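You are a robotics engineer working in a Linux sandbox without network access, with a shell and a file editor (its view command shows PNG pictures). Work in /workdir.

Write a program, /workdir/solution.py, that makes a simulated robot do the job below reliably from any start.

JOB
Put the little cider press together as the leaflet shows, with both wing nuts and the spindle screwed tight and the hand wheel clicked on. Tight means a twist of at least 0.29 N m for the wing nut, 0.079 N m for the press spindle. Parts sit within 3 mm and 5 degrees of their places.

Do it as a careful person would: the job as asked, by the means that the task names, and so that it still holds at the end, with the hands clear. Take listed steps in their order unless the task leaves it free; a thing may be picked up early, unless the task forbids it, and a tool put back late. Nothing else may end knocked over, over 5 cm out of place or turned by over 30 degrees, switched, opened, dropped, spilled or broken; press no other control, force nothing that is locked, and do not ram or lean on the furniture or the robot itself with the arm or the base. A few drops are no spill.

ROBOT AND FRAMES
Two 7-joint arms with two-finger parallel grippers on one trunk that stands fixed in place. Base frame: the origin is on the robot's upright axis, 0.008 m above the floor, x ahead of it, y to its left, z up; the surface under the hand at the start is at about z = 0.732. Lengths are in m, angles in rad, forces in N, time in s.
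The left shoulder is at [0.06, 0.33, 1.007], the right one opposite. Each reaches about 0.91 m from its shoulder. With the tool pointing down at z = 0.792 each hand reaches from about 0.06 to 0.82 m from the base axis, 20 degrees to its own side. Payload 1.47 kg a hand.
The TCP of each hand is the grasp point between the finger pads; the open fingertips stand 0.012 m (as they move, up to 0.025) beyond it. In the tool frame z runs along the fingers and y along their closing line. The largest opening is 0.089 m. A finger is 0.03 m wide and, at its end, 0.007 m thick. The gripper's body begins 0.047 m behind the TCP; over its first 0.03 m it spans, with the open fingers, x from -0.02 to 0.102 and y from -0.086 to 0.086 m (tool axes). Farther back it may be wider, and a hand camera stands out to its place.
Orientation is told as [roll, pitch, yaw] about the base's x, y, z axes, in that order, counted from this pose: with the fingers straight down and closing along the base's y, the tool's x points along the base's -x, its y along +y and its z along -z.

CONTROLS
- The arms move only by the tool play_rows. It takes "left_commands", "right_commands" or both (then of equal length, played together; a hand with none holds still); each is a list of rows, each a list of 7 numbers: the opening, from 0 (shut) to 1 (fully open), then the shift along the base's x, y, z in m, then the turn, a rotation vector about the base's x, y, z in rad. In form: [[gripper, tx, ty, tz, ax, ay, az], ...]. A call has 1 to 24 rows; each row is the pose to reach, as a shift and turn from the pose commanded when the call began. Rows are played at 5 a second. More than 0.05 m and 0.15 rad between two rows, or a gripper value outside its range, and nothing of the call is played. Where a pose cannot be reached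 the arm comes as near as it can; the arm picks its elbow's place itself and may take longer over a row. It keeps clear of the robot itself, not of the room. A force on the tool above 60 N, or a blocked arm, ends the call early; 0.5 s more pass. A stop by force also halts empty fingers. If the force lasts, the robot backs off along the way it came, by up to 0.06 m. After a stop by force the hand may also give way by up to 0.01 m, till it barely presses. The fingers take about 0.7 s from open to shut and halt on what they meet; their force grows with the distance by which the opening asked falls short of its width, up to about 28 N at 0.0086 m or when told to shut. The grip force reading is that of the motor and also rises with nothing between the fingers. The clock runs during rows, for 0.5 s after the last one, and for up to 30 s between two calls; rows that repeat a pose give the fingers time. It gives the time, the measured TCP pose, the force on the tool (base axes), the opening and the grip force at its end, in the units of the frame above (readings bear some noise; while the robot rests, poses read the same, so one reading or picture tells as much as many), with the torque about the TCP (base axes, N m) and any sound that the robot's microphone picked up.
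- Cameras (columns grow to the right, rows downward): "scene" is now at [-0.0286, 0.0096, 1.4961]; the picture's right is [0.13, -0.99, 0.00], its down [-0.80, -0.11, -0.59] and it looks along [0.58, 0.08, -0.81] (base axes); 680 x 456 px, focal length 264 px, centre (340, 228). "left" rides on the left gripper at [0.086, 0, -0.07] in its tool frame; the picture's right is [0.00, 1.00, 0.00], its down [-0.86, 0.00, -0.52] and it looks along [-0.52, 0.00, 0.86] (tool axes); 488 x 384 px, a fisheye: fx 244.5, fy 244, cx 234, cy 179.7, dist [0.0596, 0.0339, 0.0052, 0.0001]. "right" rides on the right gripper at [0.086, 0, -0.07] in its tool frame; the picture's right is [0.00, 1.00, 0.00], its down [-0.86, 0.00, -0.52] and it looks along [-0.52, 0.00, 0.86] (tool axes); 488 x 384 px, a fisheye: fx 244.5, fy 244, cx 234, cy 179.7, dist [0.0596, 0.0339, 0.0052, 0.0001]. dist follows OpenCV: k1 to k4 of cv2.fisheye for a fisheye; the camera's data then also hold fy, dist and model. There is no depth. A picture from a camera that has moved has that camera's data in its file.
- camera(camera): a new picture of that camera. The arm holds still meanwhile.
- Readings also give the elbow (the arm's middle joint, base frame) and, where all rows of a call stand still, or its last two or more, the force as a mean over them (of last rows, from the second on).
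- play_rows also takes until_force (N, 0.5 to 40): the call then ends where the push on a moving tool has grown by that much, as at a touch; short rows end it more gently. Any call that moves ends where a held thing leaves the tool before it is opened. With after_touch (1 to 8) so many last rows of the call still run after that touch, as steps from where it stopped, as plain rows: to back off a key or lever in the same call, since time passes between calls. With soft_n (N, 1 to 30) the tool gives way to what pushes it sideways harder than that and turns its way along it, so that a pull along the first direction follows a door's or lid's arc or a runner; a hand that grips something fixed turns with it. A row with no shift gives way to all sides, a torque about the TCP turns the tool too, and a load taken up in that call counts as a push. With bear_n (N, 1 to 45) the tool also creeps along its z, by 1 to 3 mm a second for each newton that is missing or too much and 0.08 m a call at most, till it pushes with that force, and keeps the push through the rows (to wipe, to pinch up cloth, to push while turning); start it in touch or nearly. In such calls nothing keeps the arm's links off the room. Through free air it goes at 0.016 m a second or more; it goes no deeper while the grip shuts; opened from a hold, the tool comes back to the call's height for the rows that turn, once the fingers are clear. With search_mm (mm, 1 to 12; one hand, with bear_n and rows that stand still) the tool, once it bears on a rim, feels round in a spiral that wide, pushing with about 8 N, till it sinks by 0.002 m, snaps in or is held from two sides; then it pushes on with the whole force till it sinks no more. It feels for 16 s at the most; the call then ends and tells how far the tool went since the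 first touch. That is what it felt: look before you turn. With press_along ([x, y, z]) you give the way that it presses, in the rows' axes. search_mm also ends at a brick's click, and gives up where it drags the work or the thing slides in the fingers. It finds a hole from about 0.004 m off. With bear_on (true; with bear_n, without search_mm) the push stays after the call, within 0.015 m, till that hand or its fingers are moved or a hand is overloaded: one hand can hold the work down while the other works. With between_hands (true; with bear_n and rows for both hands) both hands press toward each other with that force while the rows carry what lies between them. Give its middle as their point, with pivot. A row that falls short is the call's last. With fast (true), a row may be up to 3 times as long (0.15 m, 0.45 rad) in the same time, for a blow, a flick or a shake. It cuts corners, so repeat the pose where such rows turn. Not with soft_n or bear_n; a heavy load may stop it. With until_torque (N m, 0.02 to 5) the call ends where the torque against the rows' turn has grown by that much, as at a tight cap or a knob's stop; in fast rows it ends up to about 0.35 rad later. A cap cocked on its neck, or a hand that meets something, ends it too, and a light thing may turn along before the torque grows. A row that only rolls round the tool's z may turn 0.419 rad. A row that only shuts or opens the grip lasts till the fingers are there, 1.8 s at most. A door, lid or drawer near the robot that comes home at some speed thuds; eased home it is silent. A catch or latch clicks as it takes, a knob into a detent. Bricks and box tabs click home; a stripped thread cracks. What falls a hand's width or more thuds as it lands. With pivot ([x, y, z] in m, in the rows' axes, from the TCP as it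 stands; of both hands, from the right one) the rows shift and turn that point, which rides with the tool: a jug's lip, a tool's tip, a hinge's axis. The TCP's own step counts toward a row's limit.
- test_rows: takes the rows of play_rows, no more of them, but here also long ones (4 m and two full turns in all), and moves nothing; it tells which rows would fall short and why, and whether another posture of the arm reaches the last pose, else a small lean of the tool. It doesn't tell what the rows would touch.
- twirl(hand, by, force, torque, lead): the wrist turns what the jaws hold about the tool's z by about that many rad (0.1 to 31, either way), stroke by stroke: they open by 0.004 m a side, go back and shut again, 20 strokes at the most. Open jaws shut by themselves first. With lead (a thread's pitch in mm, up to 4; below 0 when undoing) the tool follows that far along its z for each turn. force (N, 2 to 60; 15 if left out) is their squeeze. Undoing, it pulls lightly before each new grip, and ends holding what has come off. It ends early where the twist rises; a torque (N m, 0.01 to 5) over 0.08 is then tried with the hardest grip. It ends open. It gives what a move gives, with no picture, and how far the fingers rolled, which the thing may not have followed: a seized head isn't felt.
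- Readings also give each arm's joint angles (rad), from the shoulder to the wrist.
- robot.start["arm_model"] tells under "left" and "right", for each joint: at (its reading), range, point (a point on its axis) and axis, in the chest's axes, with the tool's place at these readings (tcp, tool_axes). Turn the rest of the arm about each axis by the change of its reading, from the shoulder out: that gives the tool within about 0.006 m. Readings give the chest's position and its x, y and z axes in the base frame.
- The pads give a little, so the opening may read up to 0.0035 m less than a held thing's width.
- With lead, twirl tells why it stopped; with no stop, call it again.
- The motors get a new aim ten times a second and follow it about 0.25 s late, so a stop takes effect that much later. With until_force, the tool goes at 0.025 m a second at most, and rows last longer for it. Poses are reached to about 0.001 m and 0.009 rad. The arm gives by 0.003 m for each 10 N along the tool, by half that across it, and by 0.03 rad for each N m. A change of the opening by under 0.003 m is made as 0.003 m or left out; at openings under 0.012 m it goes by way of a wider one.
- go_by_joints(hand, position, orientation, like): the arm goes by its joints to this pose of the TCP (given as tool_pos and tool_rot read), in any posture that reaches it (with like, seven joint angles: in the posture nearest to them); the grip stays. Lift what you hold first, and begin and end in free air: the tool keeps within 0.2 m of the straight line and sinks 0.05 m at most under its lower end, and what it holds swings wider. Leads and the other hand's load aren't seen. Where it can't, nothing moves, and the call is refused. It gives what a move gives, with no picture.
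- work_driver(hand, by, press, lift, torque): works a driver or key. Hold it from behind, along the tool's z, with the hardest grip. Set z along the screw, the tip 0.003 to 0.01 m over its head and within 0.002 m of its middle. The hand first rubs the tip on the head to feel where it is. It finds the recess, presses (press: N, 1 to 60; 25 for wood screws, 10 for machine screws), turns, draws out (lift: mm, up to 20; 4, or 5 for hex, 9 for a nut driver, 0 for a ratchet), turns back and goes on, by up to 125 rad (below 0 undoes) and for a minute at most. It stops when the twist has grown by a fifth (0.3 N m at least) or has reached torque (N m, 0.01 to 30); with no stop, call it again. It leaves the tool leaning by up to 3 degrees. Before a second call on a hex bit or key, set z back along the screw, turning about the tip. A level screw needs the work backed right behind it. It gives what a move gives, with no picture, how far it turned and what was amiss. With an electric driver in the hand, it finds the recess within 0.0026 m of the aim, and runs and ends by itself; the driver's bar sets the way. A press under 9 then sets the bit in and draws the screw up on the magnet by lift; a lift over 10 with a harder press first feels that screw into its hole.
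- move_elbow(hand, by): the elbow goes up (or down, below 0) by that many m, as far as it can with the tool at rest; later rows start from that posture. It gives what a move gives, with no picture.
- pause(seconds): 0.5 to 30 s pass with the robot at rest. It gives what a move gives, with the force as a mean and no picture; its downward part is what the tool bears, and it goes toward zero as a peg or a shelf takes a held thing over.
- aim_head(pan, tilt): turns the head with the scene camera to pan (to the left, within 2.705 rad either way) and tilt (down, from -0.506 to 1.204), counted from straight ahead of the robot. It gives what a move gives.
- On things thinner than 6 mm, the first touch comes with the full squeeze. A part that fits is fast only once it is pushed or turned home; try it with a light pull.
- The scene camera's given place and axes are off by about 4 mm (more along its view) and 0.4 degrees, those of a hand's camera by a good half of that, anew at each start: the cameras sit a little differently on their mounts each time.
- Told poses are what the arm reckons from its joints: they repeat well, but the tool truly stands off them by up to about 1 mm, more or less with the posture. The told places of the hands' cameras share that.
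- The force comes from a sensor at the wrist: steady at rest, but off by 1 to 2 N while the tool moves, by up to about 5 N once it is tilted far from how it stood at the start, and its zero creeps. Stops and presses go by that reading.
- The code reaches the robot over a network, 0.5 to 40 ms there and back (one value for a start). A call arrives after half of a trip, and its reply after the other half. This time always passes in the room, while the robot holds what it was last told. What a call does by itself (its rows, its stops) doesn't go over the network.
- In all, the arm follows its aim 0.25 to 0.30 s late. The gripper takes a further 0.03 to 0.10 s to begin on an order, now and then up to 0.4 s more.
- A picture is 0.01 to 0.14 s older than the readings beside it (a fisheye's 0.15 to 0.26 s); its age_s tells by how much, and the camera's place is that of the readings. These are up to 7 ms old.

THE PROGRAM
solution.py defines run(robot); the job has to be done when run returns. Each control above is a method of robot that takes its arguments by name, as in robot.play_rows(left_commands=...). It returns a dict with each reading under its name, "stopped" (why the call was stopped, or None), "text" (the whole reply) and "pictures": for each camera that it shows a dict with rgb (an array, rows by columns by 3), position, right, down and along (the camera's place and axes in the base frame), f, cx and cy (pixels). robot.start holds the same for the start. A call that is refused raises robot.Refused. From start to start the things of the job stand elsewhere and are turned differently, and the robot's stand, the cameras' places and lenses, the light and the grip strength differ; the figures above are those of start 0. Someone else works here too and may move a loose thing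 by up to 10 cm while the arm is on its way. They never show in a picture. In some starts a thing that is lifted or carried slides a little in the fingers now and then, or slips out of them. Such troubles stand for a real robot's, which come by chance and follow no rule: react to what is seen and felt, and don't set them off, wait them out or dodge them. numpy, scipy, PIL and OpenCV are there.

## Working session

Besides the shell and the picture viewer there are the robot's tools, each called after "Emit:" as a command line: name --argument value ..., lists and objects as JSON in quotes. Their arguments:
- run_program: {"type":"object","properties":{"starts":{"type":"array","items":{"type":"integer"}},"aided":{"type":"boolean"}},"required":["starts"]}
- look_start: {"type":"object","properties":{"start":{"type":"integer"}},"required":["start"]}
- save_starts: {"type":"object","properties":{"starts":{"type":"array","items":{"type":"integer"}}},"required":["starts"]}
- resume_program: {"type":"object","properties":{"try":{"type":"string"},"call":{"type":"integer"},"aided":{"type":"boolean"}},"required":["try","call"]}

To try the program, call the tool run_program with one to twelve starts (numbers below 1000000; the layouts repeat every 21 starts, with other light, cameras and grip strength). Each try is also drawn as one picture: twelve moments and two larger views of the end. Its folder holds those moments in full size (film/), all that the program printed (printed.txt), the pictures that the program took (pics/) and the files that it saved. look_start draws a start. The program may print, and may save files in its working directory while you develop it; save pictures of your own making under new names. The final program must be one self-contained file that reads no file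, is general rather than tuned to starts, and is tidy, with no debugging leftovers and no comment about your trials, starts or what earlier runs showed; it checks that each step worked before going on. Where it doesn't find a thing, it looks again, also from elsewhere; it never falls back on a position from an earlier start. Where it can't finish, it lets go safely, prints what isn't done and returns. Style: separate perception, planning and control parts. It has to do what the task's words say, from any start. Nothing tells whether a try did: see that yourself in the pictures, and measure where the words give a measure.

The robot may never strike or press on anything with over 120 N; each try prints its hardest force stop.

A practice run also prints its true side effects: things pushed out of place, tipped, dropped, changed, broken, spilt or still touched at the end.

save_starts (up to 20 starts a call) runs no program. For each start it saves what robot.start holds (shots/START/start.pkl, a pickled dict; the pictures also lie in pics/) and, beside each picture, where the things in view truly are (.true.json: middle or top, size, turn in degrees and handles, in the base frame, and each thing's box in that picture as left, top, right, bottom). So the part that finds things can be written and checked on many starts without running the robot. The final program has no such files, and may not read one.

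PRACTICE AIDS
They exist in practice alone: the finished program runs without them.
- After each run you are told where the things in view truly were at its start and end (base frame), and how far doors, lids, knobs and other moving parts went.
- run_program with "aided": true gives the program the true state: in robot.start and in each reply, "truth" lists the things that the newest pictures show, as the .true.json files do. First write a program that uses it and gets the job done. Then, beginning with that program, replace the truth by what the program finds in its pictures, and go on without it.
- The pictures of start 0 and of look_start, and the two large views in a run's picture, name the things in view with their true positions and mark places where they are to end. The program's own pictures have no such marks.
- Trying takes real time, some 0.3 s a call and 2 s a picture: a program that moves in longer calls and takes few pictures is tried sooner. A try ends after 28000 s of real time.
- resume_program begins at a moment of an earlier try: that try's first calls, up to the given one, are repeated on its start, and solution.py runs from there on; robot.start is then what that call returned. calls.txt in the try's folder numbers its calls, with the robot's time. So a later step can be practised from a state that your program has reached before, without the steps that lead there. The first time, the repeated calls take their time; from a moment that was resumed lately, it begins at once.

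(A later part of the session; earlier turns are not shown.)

```bash
cd /workdir && cat src/60_kinematics.py src/62_routes.py src/64_layout.py src/66_grasps.py
```

```text
# ======================================================================================
# Planning
# ======================================================================================

class Kinematics:
    """Foresees the joint angles of one arm, taking its elbow to stay above the line from shoulder to wrist."""

    def __init__(self, start, side):
        model = start["arm_model"][side]
        chest = pose(start["chest position"], np.array(start["chest axes"]).T)
        self.reference = np.array(model["at"])
        self.limits = np.array(model["range"])
        self.points = carry(chest, model["point"])
        self.axes = unit(np.array(model["axis"]) @ chest[:3, :3].T)
        self.tool = chest @ pose(model["tcp"], Rotation.from_matrix(np.array(model["tool_axes"]).T).as_matrix())
        self.shoulder = self.points[0]
        self.twists = np.zeros((7, 4, 4))
        self.twists[:, :3, :3] = np.cross(np.eye(3), self.axes[:, None])
        self.twists[:, :3, 3] = np.cross(self.points, self.axes)

    def _forward(self, angles):
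        """Tool poses and joint axes (points and directions) for a list of postures."""
        turned = (angles - self.reference).T[..., None, None]
        links = np.eye(4) + np.sin(turned) * self.twists[:, None] + (1 - np.cos(turned)) * (self.twists @ self.twists)[:, None]
        frames = np.array(list(itertools.accumulate(links, np.matmul)))
        points = np.einsum("jnab,jb->nja", frames[..., :3, :3], self.points) + frames[..., :3, 3].transpose(1, 0, 2)
        return frames[-1] @ self.tool, points, np.einsum("jnab,jb->nja", frames[..., :3, :3], self.axes)

    def postures(self, goals):
        """Joint angles for a list of tool poses, and by how many rad each stays clear of a limit or a stretch."""
        goals = np.asarray(goals)
        wrists = goals[:, :3, 3] - 0.24 * goals[:, :3, 2] - self.shoulder
        angles = np.tile([0.0, 0.1, 0.0, 1.7, 0.0, 1.2, 0.0], (len(goals), 1))
        angles[:, 0] = np.arctan2(wrists[:, 1], wrists[:, 0]) * np.sign(self.axes[0, 2])
        frames, _, axes = self._forward(angles)
        angles[:, 6] = np.arctan2(np.sum(np.cross(frames[:, :3, 0], goals[:, :3, 0]) * axes[:, 6], 1),
                                  np.sum(frames[:, :3, 0] * goals[:, :3, 0], 1))
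        joints = [0, 1, 3, 4, 5, 6]
        for _ in range(16):
            frames, points, axes = self._forward(angles)
            turns = Rotation.from_matrix(goals[:, :3, :3] @ frames[:, :3, :3].transpose(0, 2, 1)).as_rotvec()
            errors = np.hstack([goals[:, :3, 3] - frames[:, :3, 3], 0.3 * turns])
            if np.abs(errors).max() < 1e-4:
                break
            effects = np.concatenate([np.cross(axes, frames[:, None, :3, 3] - points), 0.3 * axes], 2)[:, joints]
            step = np.linalg.solve(effects @ effects.transpose(0, 2, 1) + 1e-4 * np.eye(6),
                                   effects @ errors[..., None])[..., 0]
            angles[:, joints] += step * np.minimum(1, 0.5 / np.maximum(np.abs(step).max(1, keepdims=True), 1e-9))
            angles[:, 3] = np.maximum(angles[:, 3], 0.45)
        angles[:, 6] = wrap(angles[:, 6])
        ease = np.min([(angles - self.limits[:, 0]).min(1) - 0.15, (self.limits[:, 1] - angles).min(1) - 0.15,
                       angles[:, 3] - 0.58, angles[:, 5] - 0.22, 2.1 - np.abs(angles[:, 4])], axis=0)
        return angles, np.where(np.abs(errors).max(1) < 1e-3, ease, -1.0)

    def ease(self, goals):
        return self.postures(goals)[1] if len(goals) else np.zeros(0)

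    def follows(self, path, roll):
        """Tells whether the arm, its last joint now at roll, can run through the poses within its limits."""
        angles, ease = self.postures(path)
        rolls = np.unwrap(angles[:, 6])
        rolls += 2 * PI * round((roll - rolls[0]) / (2 * PI))
        begins = np.argmax(ease > 0)
        return bool(begins < 10 and ease[begins:].min() > 0 and abs(rolls[-1]) < PI
                    and np.abs(np.diff(angles[begins:, :6], axis=0)).max(initial=0) < 0.8)

    def within_reach(self, path):
        """The poses, each drawn level toward or away from the shoulder as far as the arm needs it."""
        path = np.array(path)
        wrists = (path[:, :3, 3] - 0.24 * path[:, :3, 2] - self.shoulder) * (1, 1, 0)
        inward = unit(wrists) * np.sign(0.45 - np.linalg.norm(wrists, axis=1, keepdims=True))
        hard = np.arange(len(path))
        for step in (0.005, 0.01, 0.015, 0.02, 0.03, 0.04, 0.06):
            hard = hard[self.ease(path[hard]) <= 0]
            path[hard, :3, 3] += inward[hard] * step
        return list(path)


class Relief:
    """A height map of the things on the table, to keep the hand and its load clear of them."""

    CELL, CORNER, SIZE = 1.5 * MM, np.array([0.1, -0.8]), (660, 1140)
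    MARGINS = np.array([0, 1.5, 3, 4.5, 7.5, 12, 18]) * MM

    def __init__(self, table, placed):
        self.table = table
        heights = np.full(self.SIZE, table, np.float32)
        hulls = [carry(frame, hull) for shape, frame in placed for hull in shape.hulls]
        for hull in sorted(hulls, key=lambda points: points[:, 2].max()):
            cells = np.round((hull[:, :2] - self.CORNER) / self.CELL * 16).astype(np.int32)
            cv2.fillConvexPoly(heights, cv2.convexHull(cells[:, ::-1].copy()), float(hull[:, 2].max()), shift=4)
        kernels = itertools.cycle(cv2.getStructuringElement(kind, (3, 3)) for kind in (cv2.MORPH_RECT, cv2.MORPH_CROSS))
        layers = [heights]
        for steps in np.round(np.diff(self.MARGINS) / self.CELL).astype(int):
            for _ in range(steps):
                heights = cv2.dilate(heights, next(kernels))
            layers.append(heights)
        self.layers = np.array(layers).reshape(len(layers), -1)

    def room(self, poses, points, headroom=0.5 * MM):
        """For each pose the sideways gap between its points and all they don't clear; negative on a hit."""
        poses = np.asarray(poses, np.float32)
        places = points.astype(np.float32) @ poses[:, :3, :3].transpose(0, 2, 1) + poses[:, None, :3, 3]
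        cells = np.clip(np.round((places[..., :2] - self.CORNER) / self.CELL).astype(int), 0, np.array(self.SIZE) - 1)
        cells, heights = cells[..., 0] * self.SIZE[1] + cells[..., 1], places[..., 2] - headroom
        which, point = np.nonzero(heights < self.layers[-1][cells])
        passed = np.full(len(poses), len(self.MARGINS))
        np.minimum.at(passed, which, np.sum(heights[which, point] >= self.layers[:, cells[which, point]], axis=0))
        return np.concatenate([[-1.0], self.MARGINS])[passed]


@functools.lru_cache(maxsize=64)
def hand_points(opening):
    """Points all over the hand, in the tool frame; they lie closest on the fingers."""
    points = []
    for index, (low, high) in enumerate(hand_boxes(opening)):
        spacing = 6 * MM if index < 8 else 11 * MM if low[2] > -0.2 else 25 * MM
        axes = [np.linspace(a, b, math.ceil((b - a) / spacing) + 1) for a, b in zip(low, high)]
        grid = np.stack(np.meshgrid(*axes), -1).reshape(-1, 3)
        points.append(grid[np.sum((grid == low) | (grid == high), axis=1) >= 2 - (grid[:, 2] == high[2])])
    return np.vstack(points)


def straight(start, end, step=0.04, angle=0.13):
    """Poses along the straight way from start to end, without the start itself."""
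    twist = difference(start, end)
    count = max(1, math.ceil(max(norm(twist[:3]) / step, norm(twist[3:]) / angle)))
    return [nudged(start, twist * (i + 1) / count) for i in range(count)]


def tilt_and_yaw(frame):
    """Splits a tool's orientation into a level turn vector and the yaw that it has when hanging straight."""
    upright = aligned(frame, -Z)
    return difference(upright, frame)[3:], heading(-upright[:3, 0])


def sweep(start, end, spin):
    """Poses from start to end, without the start, on which the tool yaws by the given angle."""
    (tilt, yaw), (last_tilt, _) = tilt_and_yaw(start), tilt_and_yaw(end)
    way = end[:3, 3] - start[:3, 3]
    count = max(1, math.ceil(max(norm(way) / 0.035, math.hypot(spin, norm(last_tilt - tilt)) / 0.125)))
    return [nudged(tool_pose(start[:3, 3], yaw + spin * t), np.concatenate([way * t, tilt + (last_tilt - tilt) * t]))
            for t in np.arange(1, count + 1) / count]


def halved(path):
    """The poses with one more halfway between each two."""
    return [frame for start, end in zip(path, path[1:]) for frame in (nudged(start, difference(start, end) / 2), end)]


def above(frame, other):
    """Tells whether two poses differ only in their height."""
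    return np.abs(raised(frame, other[2, 3] - frame[2, 3]) - other).max() < 1e-4


def lowest(frame, points):
    return float((points @ frame[2, :3]).min() + frame[2, 3])


CRUISE = 0.13


def plan_route(kinematics, relief, start, roll, goal, points):
    """A way up, across and down from start to goal, on which the points keep clear of everything.

    Where the arm can, it crosses higher than any loose thing stands.
    """
    spin = wrap(tilt_and_yaw(goal)[1] - tilt_and_yaw(start)[1])
    level = max(start[2, 3], goal[2, 3])
    cruise = relief.table + CRUISE + max(frame[2, 3] - lowest(frame, points) for frame in (start, goal))
    heights = [None, *np.arange(level, 1.25, 0.02)]
    lofty = heights if cruise < level else np.arange(cruise, 1.25, 0.02)
    for margin, headroom, choice in ((17 * MM, 18 * MM, lofty), (17 * MM, 18 * MM, heights), (4 * MM, 8 * MM, heights)):
        for height, angle in itertools.product(choice, (spin, spin - math.copysign(2 * PI, spin))):
            first, last = (frame if height is None else raised(frame, height - frame[2, 3]) for frame in (start, goal))
            across = [first] + sweep(first, last, angle)
            if relief.room(across, points, headroom).min() < margin:
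                continue
            corners = [start] + kinematics.within_reach(straight(start, first) + across + straight(last, goal)[:-1]) + [goal]
            path = [frame for a, b in zip(corners, corners[1:]) for frame in straight(a, b, 0.045, 0.14)]
            aside = [frame for frame in halved(path) if not (above(frame, start) or above(frame, goal))]
            if (kinematics.follows([start] + path, roll)
                    and (not aside or relief.room(aside, points, headroom).min() >= margin)):
                return path
    raise Trouble("no free way leads there")


class Layout:
    """What is known of the table: the pan, the parts mounted on it, and everything else."""

    def __init__(self):
        self.table = 0.742
        self.pan = None
        self.mounted = []
        self.things = []

    def named(self, name):
        return [thing for thing in self.things if thing.name == name]

    def press(self):
        """The shape of the pan with all that is mounted on it."""
        shape = Shape().join(PAN)
        for part in self.mounted:
            shape.join(part.shape, part.frame, edges=part.name not in ("nut", "plate"))
        return shape

    def placed(self, without=(), press=True):
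        placed = [(thing.shape, thing.frame) for thing in self.things if thing not in without]
        if press and self.pan is not None:
            placed.append((self.press(), self.pan))
        return placed

    def relief(self, without=(), press=True):
        """The height map; while the pan is not found, anything as high as its posts may stand anywhere."""
        return Relief(self.table + (POST_TOP if self.pan is None else 0), self.placed(without, press))

    def around(self, thing):
        """The thing's neighbours, as a shape that may hide a part of it."""
        shape = Shape()
        for other, frame in self.placed([thing]):
            if norm(frame[:2, 3] - thing.position[:2]) < 0.2:
                shape.join(other, frame, edges=False)
        return shape

    def vacancy(self, without=(), press=True):
        """A test whether a point is clear of all that is known and higher than the board."""
        relief = self.relief(without, press)
        return lambda point: relief.room([shift(*point[:2], self.table + 0.012)], np.zeros((1, 3)))[0] >= 0


class Grasp:
    """A way to take a part: the tool's pose, the width between the pads, and the openings before and after."""

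    def __init__(self, tool, width, opening, cost=0.0, release=None, mounts=True):
        self.tool, self.width, self.opening, self.cost = tool, width, opening, cost
        self.release, self.mounts = release or opening, mounts


def pinch(point, yaw, lean, width, drop, offset=0.0):
    """The tool pose at which the pads close on the point, their lowest corner drop below it."""
    sin, cos = abs(math.sin(lean)), math.cos(lean)
    inset = min(0.015, 1.5 * drop / (cos + 1.5 * sin))
    depth = (drop - inset * sin) / cos
    return tool_pose(point, yaw, lean) @ shift(np.sign(lean) * (0.015 - inset) + offset, 0, depth - fingertip(width))


AROUND = np.arange(24) * PI / 12


def round_grasps(frame, height, width, drops, leans):
    return [Grasp(frame @ pinch((0, 0, height), yaw, lean, width, drop), width, width + 0.018,
                  abs(lean) + 100 * (drops[0] - drop))
            for yaw in AROUND for lean in leans for drop in drops]


def stave_grasps(frame):
    return [Grasp(frame @ pinch((0, 0, 0.092), yaw, lean, STAVE_THICKNESS, 0.014, offset), STAVE_THICKNESS, 0.024,
                  0.8 * abs(lean) + 30 * abs(offset), release=0.016)
            for yaw in (PI / 2, -PI / 2) for lean in (-0.2, -0.1, 0, 0.1, 0.2, 0.3, 0.4)
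            for offset in np.array([-12, -8, -4, -2, 0, 2, 4, 8, 12]) * MM]


def hoop_grasps(frame):
    return [Grasp(frame @ around @ pinch((0.0685, 0, 0.016), yaw, 0, 0.016, 0.008), 0.016, 0.034, release=0.026)
            for around in turns(12) for yaw in (PI / 2, -PI / 2)]


def beam_grasps(frame):
    return [Grasp(frame @ pinch((0, 0, 0.012), yaw, lean, BEAM_WIDTH, drop), BEAM_WIDTH, opening,
                  2 * abs(lean) + 100 * (0.0105 - drop) + 20 * (0.048 - opening))
            for yaw in (0, PI) for lean in (0, 0.15, 0.3) for drop in (0.0105, 0.007) for opening in (0.048, 0.038)]


def lying_grasps(point, direction, width, drops, openings, mounts=True):
    """Grasps of a lying part, the fingers closing level and square to the direction."""
    return [Grasp(pinch(point, heading(direction) + side, lean, width, drop, offset), width, opening,
                  0.5 * abs(lean) + 100 * (drops[0] - drop) + 50 * abs(offset) + 40 * (openings[0] - opening),
                  mounts=mounts)
            for side in (0, PI) for lean in (-0.45, -0.3, -0.15, 0, 0.15, 0.3, 0.45, 0.6, 0.75, 0.9)
            for drop in drops for opening in openings for offset in ((0, -8 * MM, 8 * MM) if lean == 0 else (0,))]


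def grasps(thing):
    """All ways to take a part; some only serve to lay it elsewhere."""
    frame = thing.frame
    if thing.name == "plate":
        return round_grasps(frame, 0.014, 0.016, [0.007], [0, 0.25])
    if thing.name == "ram":
        return round_grasps(frame, 0.105, 0.025, [0.018], [0, 0.2, 0.4])
    if thing.name == "wheel":
        return round_grasps(frame, 0.011, 2 * WHEEL_RADIUS, [0.0095, 0.006], [0, 0.25, 0.5, 0.7])
    if thing.name == "spindle":
        return lying_grasps(carry(frame, (0, 0, 0.008)), frame[:3, 2], 0.0288, [0.0125, 0.009, 0.004], [0.046, 0.038])
    if thing.name == "nut":
        across = np.cross(frame[:3, 0], Z)
        return (lying_grasps(carry(frame, (0, 0, 0.016)), across, NUT_SPAN, [0.0078, 0.005], [0.06, 0.054])
                + lying_grasps(carry(frame, (0, 0, 0.0116)), frame[:3, 0], 0.0232, [0.0078, 0.005], [0.038, 0.031], False))
    return {"stave": stave_grasps, "hoop": hoop_grasps, "beam": beam_grasps}[thing.name](frame)


HOVER, APPROACH = 0.04, 0.012


def load_points(opening, shape=None, hold=None):
    """Points all over the hand and what it holds, in the tool frame."""
    points = hand_points(round(opening, 3))
    return points if shape is None else np.vstack([points, carry(hold, np.vstack([shape.points, *shape.hulls]))])


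def grasp_room(relief, tools, openings):
    """The gap that the hand leaves at each tool pose, with the opening that belongs to it."""
    room = np.zeros(len(tools))
    for opening in set(openings):
        chosen = np.array(openings) == opening
        room[chosen] = relief.room(np.array(tools)[chosen], load_points(opening))
    return room


def rate(room, ease):
    """How good a tool pose is that leaves the given gap and lets the arm work with the given ease."""
    return np.where((room >= 0) & (ease > 0), 1.5 * np.sqrt(np.clip(room / 0.0075, 0, 1)) + 2 * np.minimum(ease, 0.45), -99)


class Transfer:
    """A plan to take a part with one of its grasps, given by number, and to bring it to a place."""

    def __init__(self, thing, number, place, score):
        self.thing, self.number, self.place, self.score = thing, number, place, score


def rate_grasps(layout, kinematics, thing, options):
    tools = [grasp.tool for grasp in options]
    room = np.minimum(grasp_room(layout.relief(), tools, [grasp.opening for grasp in options]),
                      grasp_room(layout.relief([thing]), tools, [grasp.width for grasp in options]))
    ease = np.minimum(kinematics.ease(tools), kinematics.ease([raised(tool, HOVER + 0.02) for tool in tools]))
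    return rate(room, ease) - [grasp.cost for grasp in options]


def rate_places(relief, kinematics, tools, openings, depth):
    """Rates tool poses at which a part is let go; the camera should look down on the work."""
    tools, openings = np.array(tools), np.array(openings)
    ease, room = kinematics.ease(tools), np.full(len(tools), -1.0)
    ease[ease > 0] = np.minimum(ease[ease > 0], kinematics.ease([raised(tool, depth + 0.03) for tool in tools[ease > 0]]))
    room[ease > 0] = grasp_room(relief, tools[ease > 0], list(openings[ease > 0]))
    return rate(room, ease) + 1.5 * np.minimum(tools[:, 2, 0] - tools[:, 2, 2], 1.0)


def plan_transfer(layout, kinematics, thing, places, depth, to_mount=True):
    """The best way for an arm to bring the part to one of the places, lowering it by depth, or None."""
    options = grasps(thing)
    scores = rate_grasps(layout, kinematics, thing, options)
    numbers = [i for i in np.argsort(-scores) if scores[i] > -9 and (options[i].mounts or not to_mount)]
    pairs = list(itertools.product(numbers[:70], places))
    if not pairs:
        return None
    relief, to_part = layout.relief([thing]), inverse(thing.frame)
    tools = [place @ to_part @ options[i].tool for i, place in pairs]
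    totals = rate_places(relief, kinematics, tools, [options[i].release for i, _ in pairs], depth)
    totals += [scores[i] for i, _ in pairs]
    for best in np.argsort(-totals)[:12]:
        number, place = pairs[best]
        if totals[best] < -9:
            break
        start, goal = raised(options[number].tool, HOVER), raised(tools[best], depth + APPROACH)
        points = load_points(options[number].width, thing.shape, inverse(options[number].tool) @ thing.frame)
        try:
            plan_route(kinematics, relief, start, kinematics.postures([start])[0][0, 6], goal, points)
        except Trouble:
            continue
        return Transfer(thing, number, place, totals[best])
    return None


def footprint(shape, frame):
    """The convex outline of a shape from above."""
    return cv2.convexHull(carry(frame, np.vstack(shape.hulls))[:, :2].astype(np.float32))


def gap(outline, other):
    """The distance between two convex outlines; zero if they overlap."""
    if cv2.intersectConvexConvex(outline, other)[0] > 0:
        return 0.0
    return min(abs(cv2.pointPolygonTest(a, tuple(map(float, corner)), True))
               for a, b in ((outline, other), (other, outline)) for corner in b[:, 0])


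def spare_places(layout, thing, side, keep_clear=()):
    """Free places near an arm where the part can lie, clear of the given outlines as well."""
    sign = 1 if side == "left" else -1
    outlines = [footprint(*item) for item in layout.placed([thing])] + list(keep_clear)
    spots = [shift(x, sign * y, layout.table) for x in np.arange(0.33, 0.7, 0.03) for y in np.arange(0.12, 0.56, 0.03)]
    spots.sort(key=lambda spot: norm(spot[:2, 3] - (0.47, sign * 0.33)))
    places = []
    for border in (0.05, 0.03, 0.012):
        for spot, around in itertools.product(spots, turns(8)):
            place = spot @ around @ thing.kind.rest
            outline = footprint(thing.shape, place)
            (near, right), (_, left) = outline[:, 0].min(0), outline[:, 0].max(0)
            if near > 0.28 and right > -0.48 and left < 0.64 and all(gap(outline, other) > border for other in outlines):
                places.append(place)
            if len(places) >= 24:
                return places
    return places


def viewpoints(layout, kinematics, now, target, distance, count, variety=0.5):
    """Tool poses from which the hand's camera sees the target well, each from another side."""
    sight = carry(turn(Y, -0.42), Z * distance) + (0.086, 0, -0.07)
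    options = np.array([tool_pose(target, yaw, lean) @ pose(-sight - Z * extra)
                        for yaw in AROUND for lean in (0.0, 0.2, 0.4, 0.6, 0.8) for extra in (0, 0.04, 0.08, 0.14)])
    eyes = options[:, :3, :3] @ (0.086, 0, -0.07) + options[:, :3, 3] - target
    room = layout.relief().room(options, load_points(FULL_OPENING), 0.025)
    scores = rate(room - 0.015, kinematics.ease(options)) + 2 * unit(eyes)[:, 2]
    scores += 0.3 * options[:, :3, 1] @ now[:3, 1] - 3 * np.linalg.norm(eyes, axis=1) / distance
    chosen = []
    while len(chosen) < count and scores.max() > -50:
        best = int(np.argmax(scores))
        chosen.append(options[best])
        scores -= 1.5 * np.exp(-np.sum((unit(eyes) - unit(eyes[best])) ** 2, 1) / 0.45 ** 2)
        scores -= variety * np.exp(-np.sum((options[:, :3, 1] - options[best, :3, 1]) ** 2, 1))
    return chosen


def plan_pan_place(layout, shoulders):
    """Where to draw the pan so that both arms reach all of it; also its track and the parts that lie in it."""
    now, shape = layout.pan, layout.press()
    outlines = [(thing, footprint(thing.shape, thing.frame)) for thing in layout.things]
    here, best = footprint(shape, now), None
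    spots = [now[:2, 3], *itertools.product(np.arange(0.44, 0.6, 0.015), np.arange(-0.075, 0.1, 0.015))]
    for spot in spots:
        place = pose((*spot, now[2, 3]), now[:3, :3])
        way = norm(place[:3, 3] - now[:3, 3])
        track = cv2.convexHull(np.vstack([here, footprint(shape, place)]))
        leaving = cv2.convexHull(np.vstack([footprint(shape, moved(now, (place - now)[:3, 3] * 0.2)), footprint(shape, place)]))
        posts = carry(place, [(-POST_OFFSET, 0, 0), (POST_OFFSET, 0, 0)])[:, :2]
        blockers = [thing for thing, outline in outlines
                    if way > 0 and gap(leaving, outline) < min(0.012, gap(here, outline) + MM)
                    or thing.name in PARTS and np.linalg.norm(posts - thing.position[:2], axis=1).min() < 0.1]
        stretch = max(norm(place[:2, 3] - shoulder[:2]) for shoulder in shoulders)
        cost = (12 * max(0.0, stretch - 0.56) + way + 0.25 * (way > 0)
                + sum(0.6 if thing.name in PARTS else 20 for thing in blockers))
        if best is None or cost < best[0]:
            best = cost, place, track, blockers
    return best[1:]


def plan_drag(layout, kinematics, place):
    """The first and last tool pose for drawing the pan by its ring with shut fingers, and a score."""
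    start, end = layout.pan[:3, 3], place[:3, 3]
    ahead = unit(end - start)
    angles = list(itertools.product(AROUND, (0.0, 0.2)))
    firsts = [pinch(start + 0.02 * ahead + Z * RING_TOP, yaw, lean, 0, 0.013) for yaw, lean in angles]
    lasts = [moved(first, end - start + 0.022 * ahead) for first in firsts]
    room = np.minimum(layout.relief().room(firsts, load_points(0)), layout.relief(press=False).room(lasts, load_points(0)))
    ease = np.min([kinematics.ease(tools) for tools in (firsts, lasts, [raised(tool, 0.12) for tool in firsts])], axis=0)
    scores = rate(room, ease) + [abs(bearing(yaw) @ ahead) - 2 * lean for yaw, lean in angles]
    for best in np.argsort(-scores)[:12]:
        if scores[best] > -9 and kinematics.follows(straight(firsts[best], lasts[best]), kinematics.postures([firsts[best]])[0][0, 6]):
            return scores[best], firsts[best], lasts[best]
    return -99, None, None
```

```bash
cd /workdir && cat src/70_control.py src/72_hand.py src/80_job.py
```

```text
# ======================================================================================
# Control
# ======================================================================================

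class Arm:
    """One arm with its hand and camera."""

    def __init__(self, robot, side, readings):
        self.robot, self.side, self.readings = robot, side, readings
        self.kinematics = Kinematics(robot.start, side)
        self.asked = self.opening
        self.correction = np.eye(4)
        self.settled = False

    def _reading(self, name):
        return self.readings[f"{self.side}_{name}"]

    @property
    def pose(self):
        axes = Rotation.from_euler("xyz", self._reading("tool_rot")).as_matrix() @ np.diag([-1.0, 1.0, -1.0])
        return pose(self._reading("tool_pos"), axes)

    @property
    def opening(self):
        return self._reading("grip_width")

    @property
    def roll(self):
        return self._reading("joint angles")[6]

    @property
    def force(self):
        return np.array(self._reading("wrist_force"))

    @property
    def torque(self):
        return np.array(self._reading("torque"))

    def call(self, control, **arguments):
        try:
            reply = getattr(self.robot, control)(**arguments)
        except self.robot.Refused as refusal:
            raise Trouble(f"{control} was refused: {refusal}") from refusal
        self.readings.update({name: value for name, value in reply.items() if name != "pictures"})
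        return reply

    def play(self, poses, **options):
        """Runs through the poses and returns the last reply; a stop ends the run early."""
        grip = float(np.clip(self.asked / FULL_OPENING, 0, 1))
        reference = self.pose
        for first in range(0, len(poses), 24):
            chunk = poses[first:first + 24]
            rows = [[grip, *map(float, difference(reference, goal))] for goal in chunk]
            reply = self.call("play_rows", **{f"{self.side}_commands": rows}, **options)
            reference = chunk[-1]
            if reply["stopped"]:
                break
        self.settled = len(poses) > 1 and np.allclose(poses[-1], poses[-2]) and not reply["stopped"]
        return reply

    def move(self, goal, step=0.04, angle=0.13, **options):
        return self.play(straight(self.pose, goal, step, angle), **options)

    def rest(self, rows=2, **options):
        return self.play([self.pose] * rows, **options)

    def grip(self, opening):
        """Asks for an opening, waits for the fingers and returns the opening that they reached."""
        self.asked = opening
        self.rest(4)
        return self.opening

    def settle_at(self, goal, point=(0, 0, 0), tolerance=0.4 * MM):
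        """Closes in on the goal until the given point of the tool is there as exactly as the arm allows."""
        for _ in range(3):
            miss = carry(goal, point) - carry(self.pose, point)
            if norm(miss * (1, 1, 0.5)) < tolerance and norm(difference(self.pose, goal)[3:]) < 0.012:
                break
            self.play(straight(self.pose, goal, 0.02) + [goal])

    def look(self):
        if not self.settled:
            self.rest(2)
        picture = self.call("camera", camera=self.side)["pictures"][self.side]
        return View(picture, self.correction, self.pose, self.opening)


class Hand(Arm):
    """An arm that knows the table, and what it holds."""

    def __init__(self, robot, side, readings, layout):
        super().__init__(robot, side, readings)
        self.layout = layout
        self.load = None
        self.grasp = None

    def points(self):
        if self.load is None:
            return load_points(self.asked)
        return load_points(self.grasp.width, self.load.shape, self.load.frame)

    def play(self, poses, **options):
        reply = super().play(poses, **options)
        if self.load is not None and self.opening < self.grasp.width / 2:
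            thing, self.load = self.load, None
            thing.frame, thing.doubtful = self.pose @ thing.frame, True
            self.layout.things.append(thing)
            raise Trouble(f"the {thing.name} has slipped out of the fingers")
        return reply

    def travel(self, goal, opening=None):
        """Goes to the goal clear of everything, feeling its way once it is down among the loose things."""
        if opening is not None:
            self.asked = min(self.asked, opening)
        for _ in range(3):
            points = self.points()
            path = plan_route(self.kinematics, self.layout.relief(), self.pose, self.roll, goal, points)
            brisk = list(path)
            while len(brisk) > 1 and above(brisk[-2], goal) and lowest(brisk[-1], points) < self.layout.table + CRUISE - 0.02:
                brisk.pop()
            reply = self.play(brisk + brisk[-1:])
            if not reply["stopped"] and len(brisk) < len(path) and self.is_near(brisk[-1]):
                reply = self.move(goal, 0.02, until_force=7)
            if reply["stopped"]:
                raise Trouble(f"the {self.side} arm was stopped: {reply['stopped']}")
            if self.is_near(goal):
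                break
        else:
            raise Trouble(f"the {self.side} arm falls short")
        if opening is not None and opening > self.asked:
            self.grip(opening)

    def is_near(self, goal):
        twist = difference(self.pose, goal)
        return norm(twist[:3]) < 5 * MM and norm(twist[3:]) < 0.04

    def rise(self, height, step=0.02):
        self.play(straight(self.pose, raised(self.pose, height), step) + [raised(self.pose, height)])

    def lower(self, goal, force, beyond=0.0):
        """Feels its way down to the goal, or so far beyond it, and returns how far above the goal it stopped."""
        self.move(raised(goal, -beyond), 2.5 * MM, until_force=force)
        return self.pose[2, 3] - goal[2, 3]

    def park(self):
        sign = 1 if self.side == "left" else -1
        goal = tool_pose((0.33, sign * 0.56, 1.06), PI + sign * 0.7)
        if not self.is_near(goal):
            self.travel(goal)

    def look_at(self, target, distance, count, variety=0.5):
        views = []
        for goal in viewpoints(self.layout, self.kinematics, self.pose, target, distance, count, variety):
            self.travel(goal, None if self.load else FULL_OPENING)
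            views.append(self.look())
        return views

    def pick(self, thing, number):
        """Takes the thing with the grasp of that number, after a last look from right above."""
        grasp = grasps(thing)[number]
        self.travel(raised(grasp.tool, HOVER), grasp.opening)
        thing.doubtful = True
        shape = thing.shape.amid(thing.frame, self.layout.around(thing))
        fit = fit_resting([self.look()], thing.kind, thing.frame, 1.5 * MM, (6, 4, 3, 2, 1.5), shape)
        if fit.support < 0.25:
            raise Trouble(f"the {thing.name} is not where it was")
        thing.frame = fit.frame
        grasp = grasps(thing)[number]
        self.settle_at(raised(grasp.tool, HOVER - 0.012), tolerance=0.8 * MM)
        if self.lower(grasp.tool, 5) > 2 * MM:
            raise Trouble(f"the fingers met something on their way to the {thing.name}")
        self.settle_at(grasp.tool, tolerance=0.9 * MM)
        width = self.grip(0)
        if abs(width - grasp.width) > 4 * MM:
            self.grip(grasp.opening)
            raise Trouble(f"the fingers did not get hold of the {thing.name}")
        self.layout.things.remove(thing)
        thing.frame = inverse(self.pose) @ thing.frame
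        self.load, self.grasp = thing, grasp
        self.rise(HOVER - 0.01)

    def release(self):
        """Lets go of the load, rises clear of it and returns it at the pose where it was left."""
        thing, self.load = self.load, None
        thing.frame = self.pose @ thing.frame
        self.grip(self.grasp.release)
        self.rise(HOVER)
        return thing

    def check_hold(self):
        """Looks how the load now sits in the fingers, and returns the picture."""
        view = self.look()
        fit = fit_held(view, self.load.shape, self.load.frame)
        if fit.support > 0.25:
            self.load.frame = fit.frame
        return view

    def tool_for(self, places, depth):
        """Of the places, the one at which the load is best let go, as the tool pose for it."""
        tools = [place @ inverse(self.load.frame) for place in places]
        scores = rate_places(self.layout.relief(), self.kinematics, tools, [self.grasp.release] * len(tools), depth)
        scores -= [norm(difference(self.pose, tool)[3:]) * 2 for tool in tools]
        if scores.max() < -50:
            raise Trouble(f"the {self.load.name} cannot be set down as it is held")
        return tools[int(np.argmax(scores))]

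    def set_down(self, place):
        self.travel(raised(place @ inverse(self.load.frame), 0.02))
        self.check_hold()
        self.lower(place @ inverse(self.load.frame), 3, 8 * MM)
        self.layout.things.append(self.release())

    def insert(self, seat, place):
        """Sets the load into its seat; place is the pose on the pan that it is brought to first."""
        layout = self.layout
        self.travel(raised(layout.pan @ place @ inverse(self.load.frame), seat.depth + APPROACH))
        for attempt in range(3):
            view = self.check_hold()
            hidden = layout.press().join(self.load.shape, inverse(layout.pan) @ view.tool @ self.load.frame, edges=False)
            fit = fit_press([view], hidden, layout.pan)
            if fit.support < 0.25:
                raise Trouble("the pan is not where it was")
            layout.pan = fit.frame
            goal = layout.pan @ place @ inverse(self.load.frame)
            self.settle_at(raised(goal, seat.depth + 4 * MM), self.load.position)
            left = self.lower(goal, 5, 0.02)
            if left > seat.depth / 2 and attempt:
                self.rest(8, bear_n=10, search_mm=4, press_along=[0, 0, -1])
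                left = self.pose[2, 3] - goal[2, 3]
            if left < seat.depth / 2:
                return
            self.move(raised(goal, seat.depth + APPROACH), 0.01)
        raise Trouble(f"the {self.load.name} does not go in")


# ======================================================================================
# The job
# ======================================================================================

SURVEY = {"right": [(0.45, -0.36, 0.0), (0.68, -0.33, 0.0), (0.64, -0.1, 0.3), (0.42, -0.08, 0.3)],
          "left": [(0.45, 0.5, 0.0), (0.66, 0.36, 0.0), (0.45, 0.25, 0.0)]}


class Job:
    def __init__(self, robot):
        self.layout, readings = Layout(), dict(robot.start)
        self.hands = {side: Hand(robot, side, readings, self.layout) for side in ("left", "right")}

    def hand(self, side):
        """The hand of that side, with the other one out of its way."""
        self.hands["left" if side == "right" else "right"].park()
        return self.hands[side]

    def side_of(self, position):
        return "left" if position[1] > 0 else "right"

    def overview(self):
        views = []
        for side, stations in SURVEY.items():
            hand, own = self.hand(side), []
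            for x, y, yaw in stations:
                hand.travel(tool_pose((x, y, 1.02), PI + yaw, 0.54), FULL_OPENING)
                own.append(hand.look())
            correction = calibrate(own)[0] if self.layout.pan is None else np.eye(4)
            hand.correction = hand.correction @ correction
            views += [view.with_camera(view.frame @ correction) for view in own]
        return Overview(views, (0.18, -0.62), (1.0, 0.8), 2 * MM)

    def survey(self):
        layout, overview = self.layout, self.overview()
        fit = find_pan(overview)
        if fit.support < 0.4:
            raise Trouble("the pan is not to be seen")
        layout.pan, layout.table = fit.frame, fit.frame[2, 3]
        layout.things = [Thing(KINDS["leaflet"], find_leaflet(overview, layout.pan))]
        for name in ("rack", "board", "hoop", "ram", "plate", "beam", "wheel", "spindle", "nut", "nut"):
            frame = search(overview, KINDS[name], layout.table, layout.vacancy())[0].frame
            layout.things.append(Thing(KINDS[name], frame, RACK if name == "rack" else None))
            if name == "rack":
                layout.things += [Thing(KINDS["stave"], frame @ pocket) for pocket in POCKETS]

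    def inspect(self, thing):
        """Makes sure of where a thing is, from close by."""
        layout, hand = self.layout, self.hand(self.side_of(thing.position))
        views = hand.look_at(thing.position, 0.19 if thing.kind.tint else 0.26, 2)
        fit = fit_closely(views, thing.kind, thing.frame, layout.table, layout.around(thing))
        if fit.support < 0.3:
            raise Trouble(f"the {thing.name} is not where it was")
        thing.frame, thing.doubtful = fit.frame, False

    def draw_pan_near(self):
        layout = self.layout
        place, track, blockers = plan_pan_place(layout, [hand.kinematics.shoulder for hand in self.hands.values()])
        for thing in blockers:
            self.inspect(thing)
            self.lay_aside(thing, [track])
        if norm(place - layout.pan) > 0:
            plans = {side: plan_drag(layout, hand.kinematics, place) for side, hand in self.hands.items()}
            side = max(plans, key=lambda side: plans[side][0])
            hand, (_, first, last) = self.hand(side), plans[side]
            hand.travel(first, 0)
            hand.move(last, 0.008, bear_n=3)
            layout.pan = moved(place, (hand.pose - last)[:3, 3] * (1, 1, 0))
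            hand.move(moved(hand.pose, 0.02 * unit(first[:3, 3] - last[:3, 3]) + 0.004 * Z), 0.01)
        for side in ("right", "left"):
            hand = self.hand(side)
            views = hand.look_at(layout.pan[:3, 3] + Z * RING_TOP, 0.25, 4, 3)
            layout.pan = fit_pose(views, PAN, layout.pan, [8 * MM, 8 * MM, MM, 0, 0, 0.06], (14, 10, 6, 4, 3)).frame
            correction, support = calibrate(views, layout.pan)
            hand.correction = hand.correction @ correction
            views = [view.with_camera(view.frame @ correction) for view in views]
            fit = fit_pose(views, PAN, layout.pan, [2 * MM, 2 * MM, 2 * MM, 0, 0, 0.02], (4, 3, 2, 1.5))
            if fit.support < 0.45:
                raise Trouble("the pan is not where it should be")
            layout.pan, layout.table = fit.frame, fit.frame[2, 3]

    def lay_aside(self, thing, keep_clear=()):
        hand = self.hand(self.side_of(thing.position))
        places = spare_places(self.layout, thing, hand.side, keep_clear)
        plan = plan_transfer(self.layout, hand.kinematics, thing, places, 0.01, to_mount=False)
        if plan is None:
            raise Trouble(f"the {thing.name} cannot be taken")
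        hand.pick(thing, plan.number)
        hand.set_down(plan.place)

    def mount(self, seat):
        layout = self.layout
        shoulders = [hand.kinematics.shoulder for hand in self.hands.values()]
        thing = min(layout.named(seat.name), key=lambda thing: min(norm(thing.position - shoulder) for shoulder in shoulders))
        for _ in range(3):
            if thing.name != "stave" or thing.doubtful:
                self.inspect(thing)
            hand = self.hand(self.side_of(thing.position))
            plan = plan_transfer(layout, hand.kinematics, thing, [layout.pan @ frame for frame in seat.frames], seat.depth)
            if plan:
                break
            self.lay_aside(thing)
        else:
            raise Trouble(f"the {thing.name} cannot be brought to its place")
        place = inverse(layout.pan) @ plan.place
        hand.pick(thing, plan.number)
        hand.insert(seat, place)
        hand.release()
        fit = fit_seated([hand.look()], thing.shape, thing.frame, layout.around(thing))
        thing.frame = inverse(layout.pan) @ fit.frame
        layout.mounted.append(thing)

    def steps(self):
        yield "looking the table over", self.survey
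        yield "drawing the pan near", self.draw_pan_near
        for seat in [PLATE_SEAT, *STAVE_SEATS, HOOP_SEAT, RAM_SEAT, BEAM_SEAT]:
            yield f"mounting the {seat.name}", functools.partial(self.mount, seat)


def run(robot):
    job = Job(robot)
    for label, step in job.steps():
        step()
```

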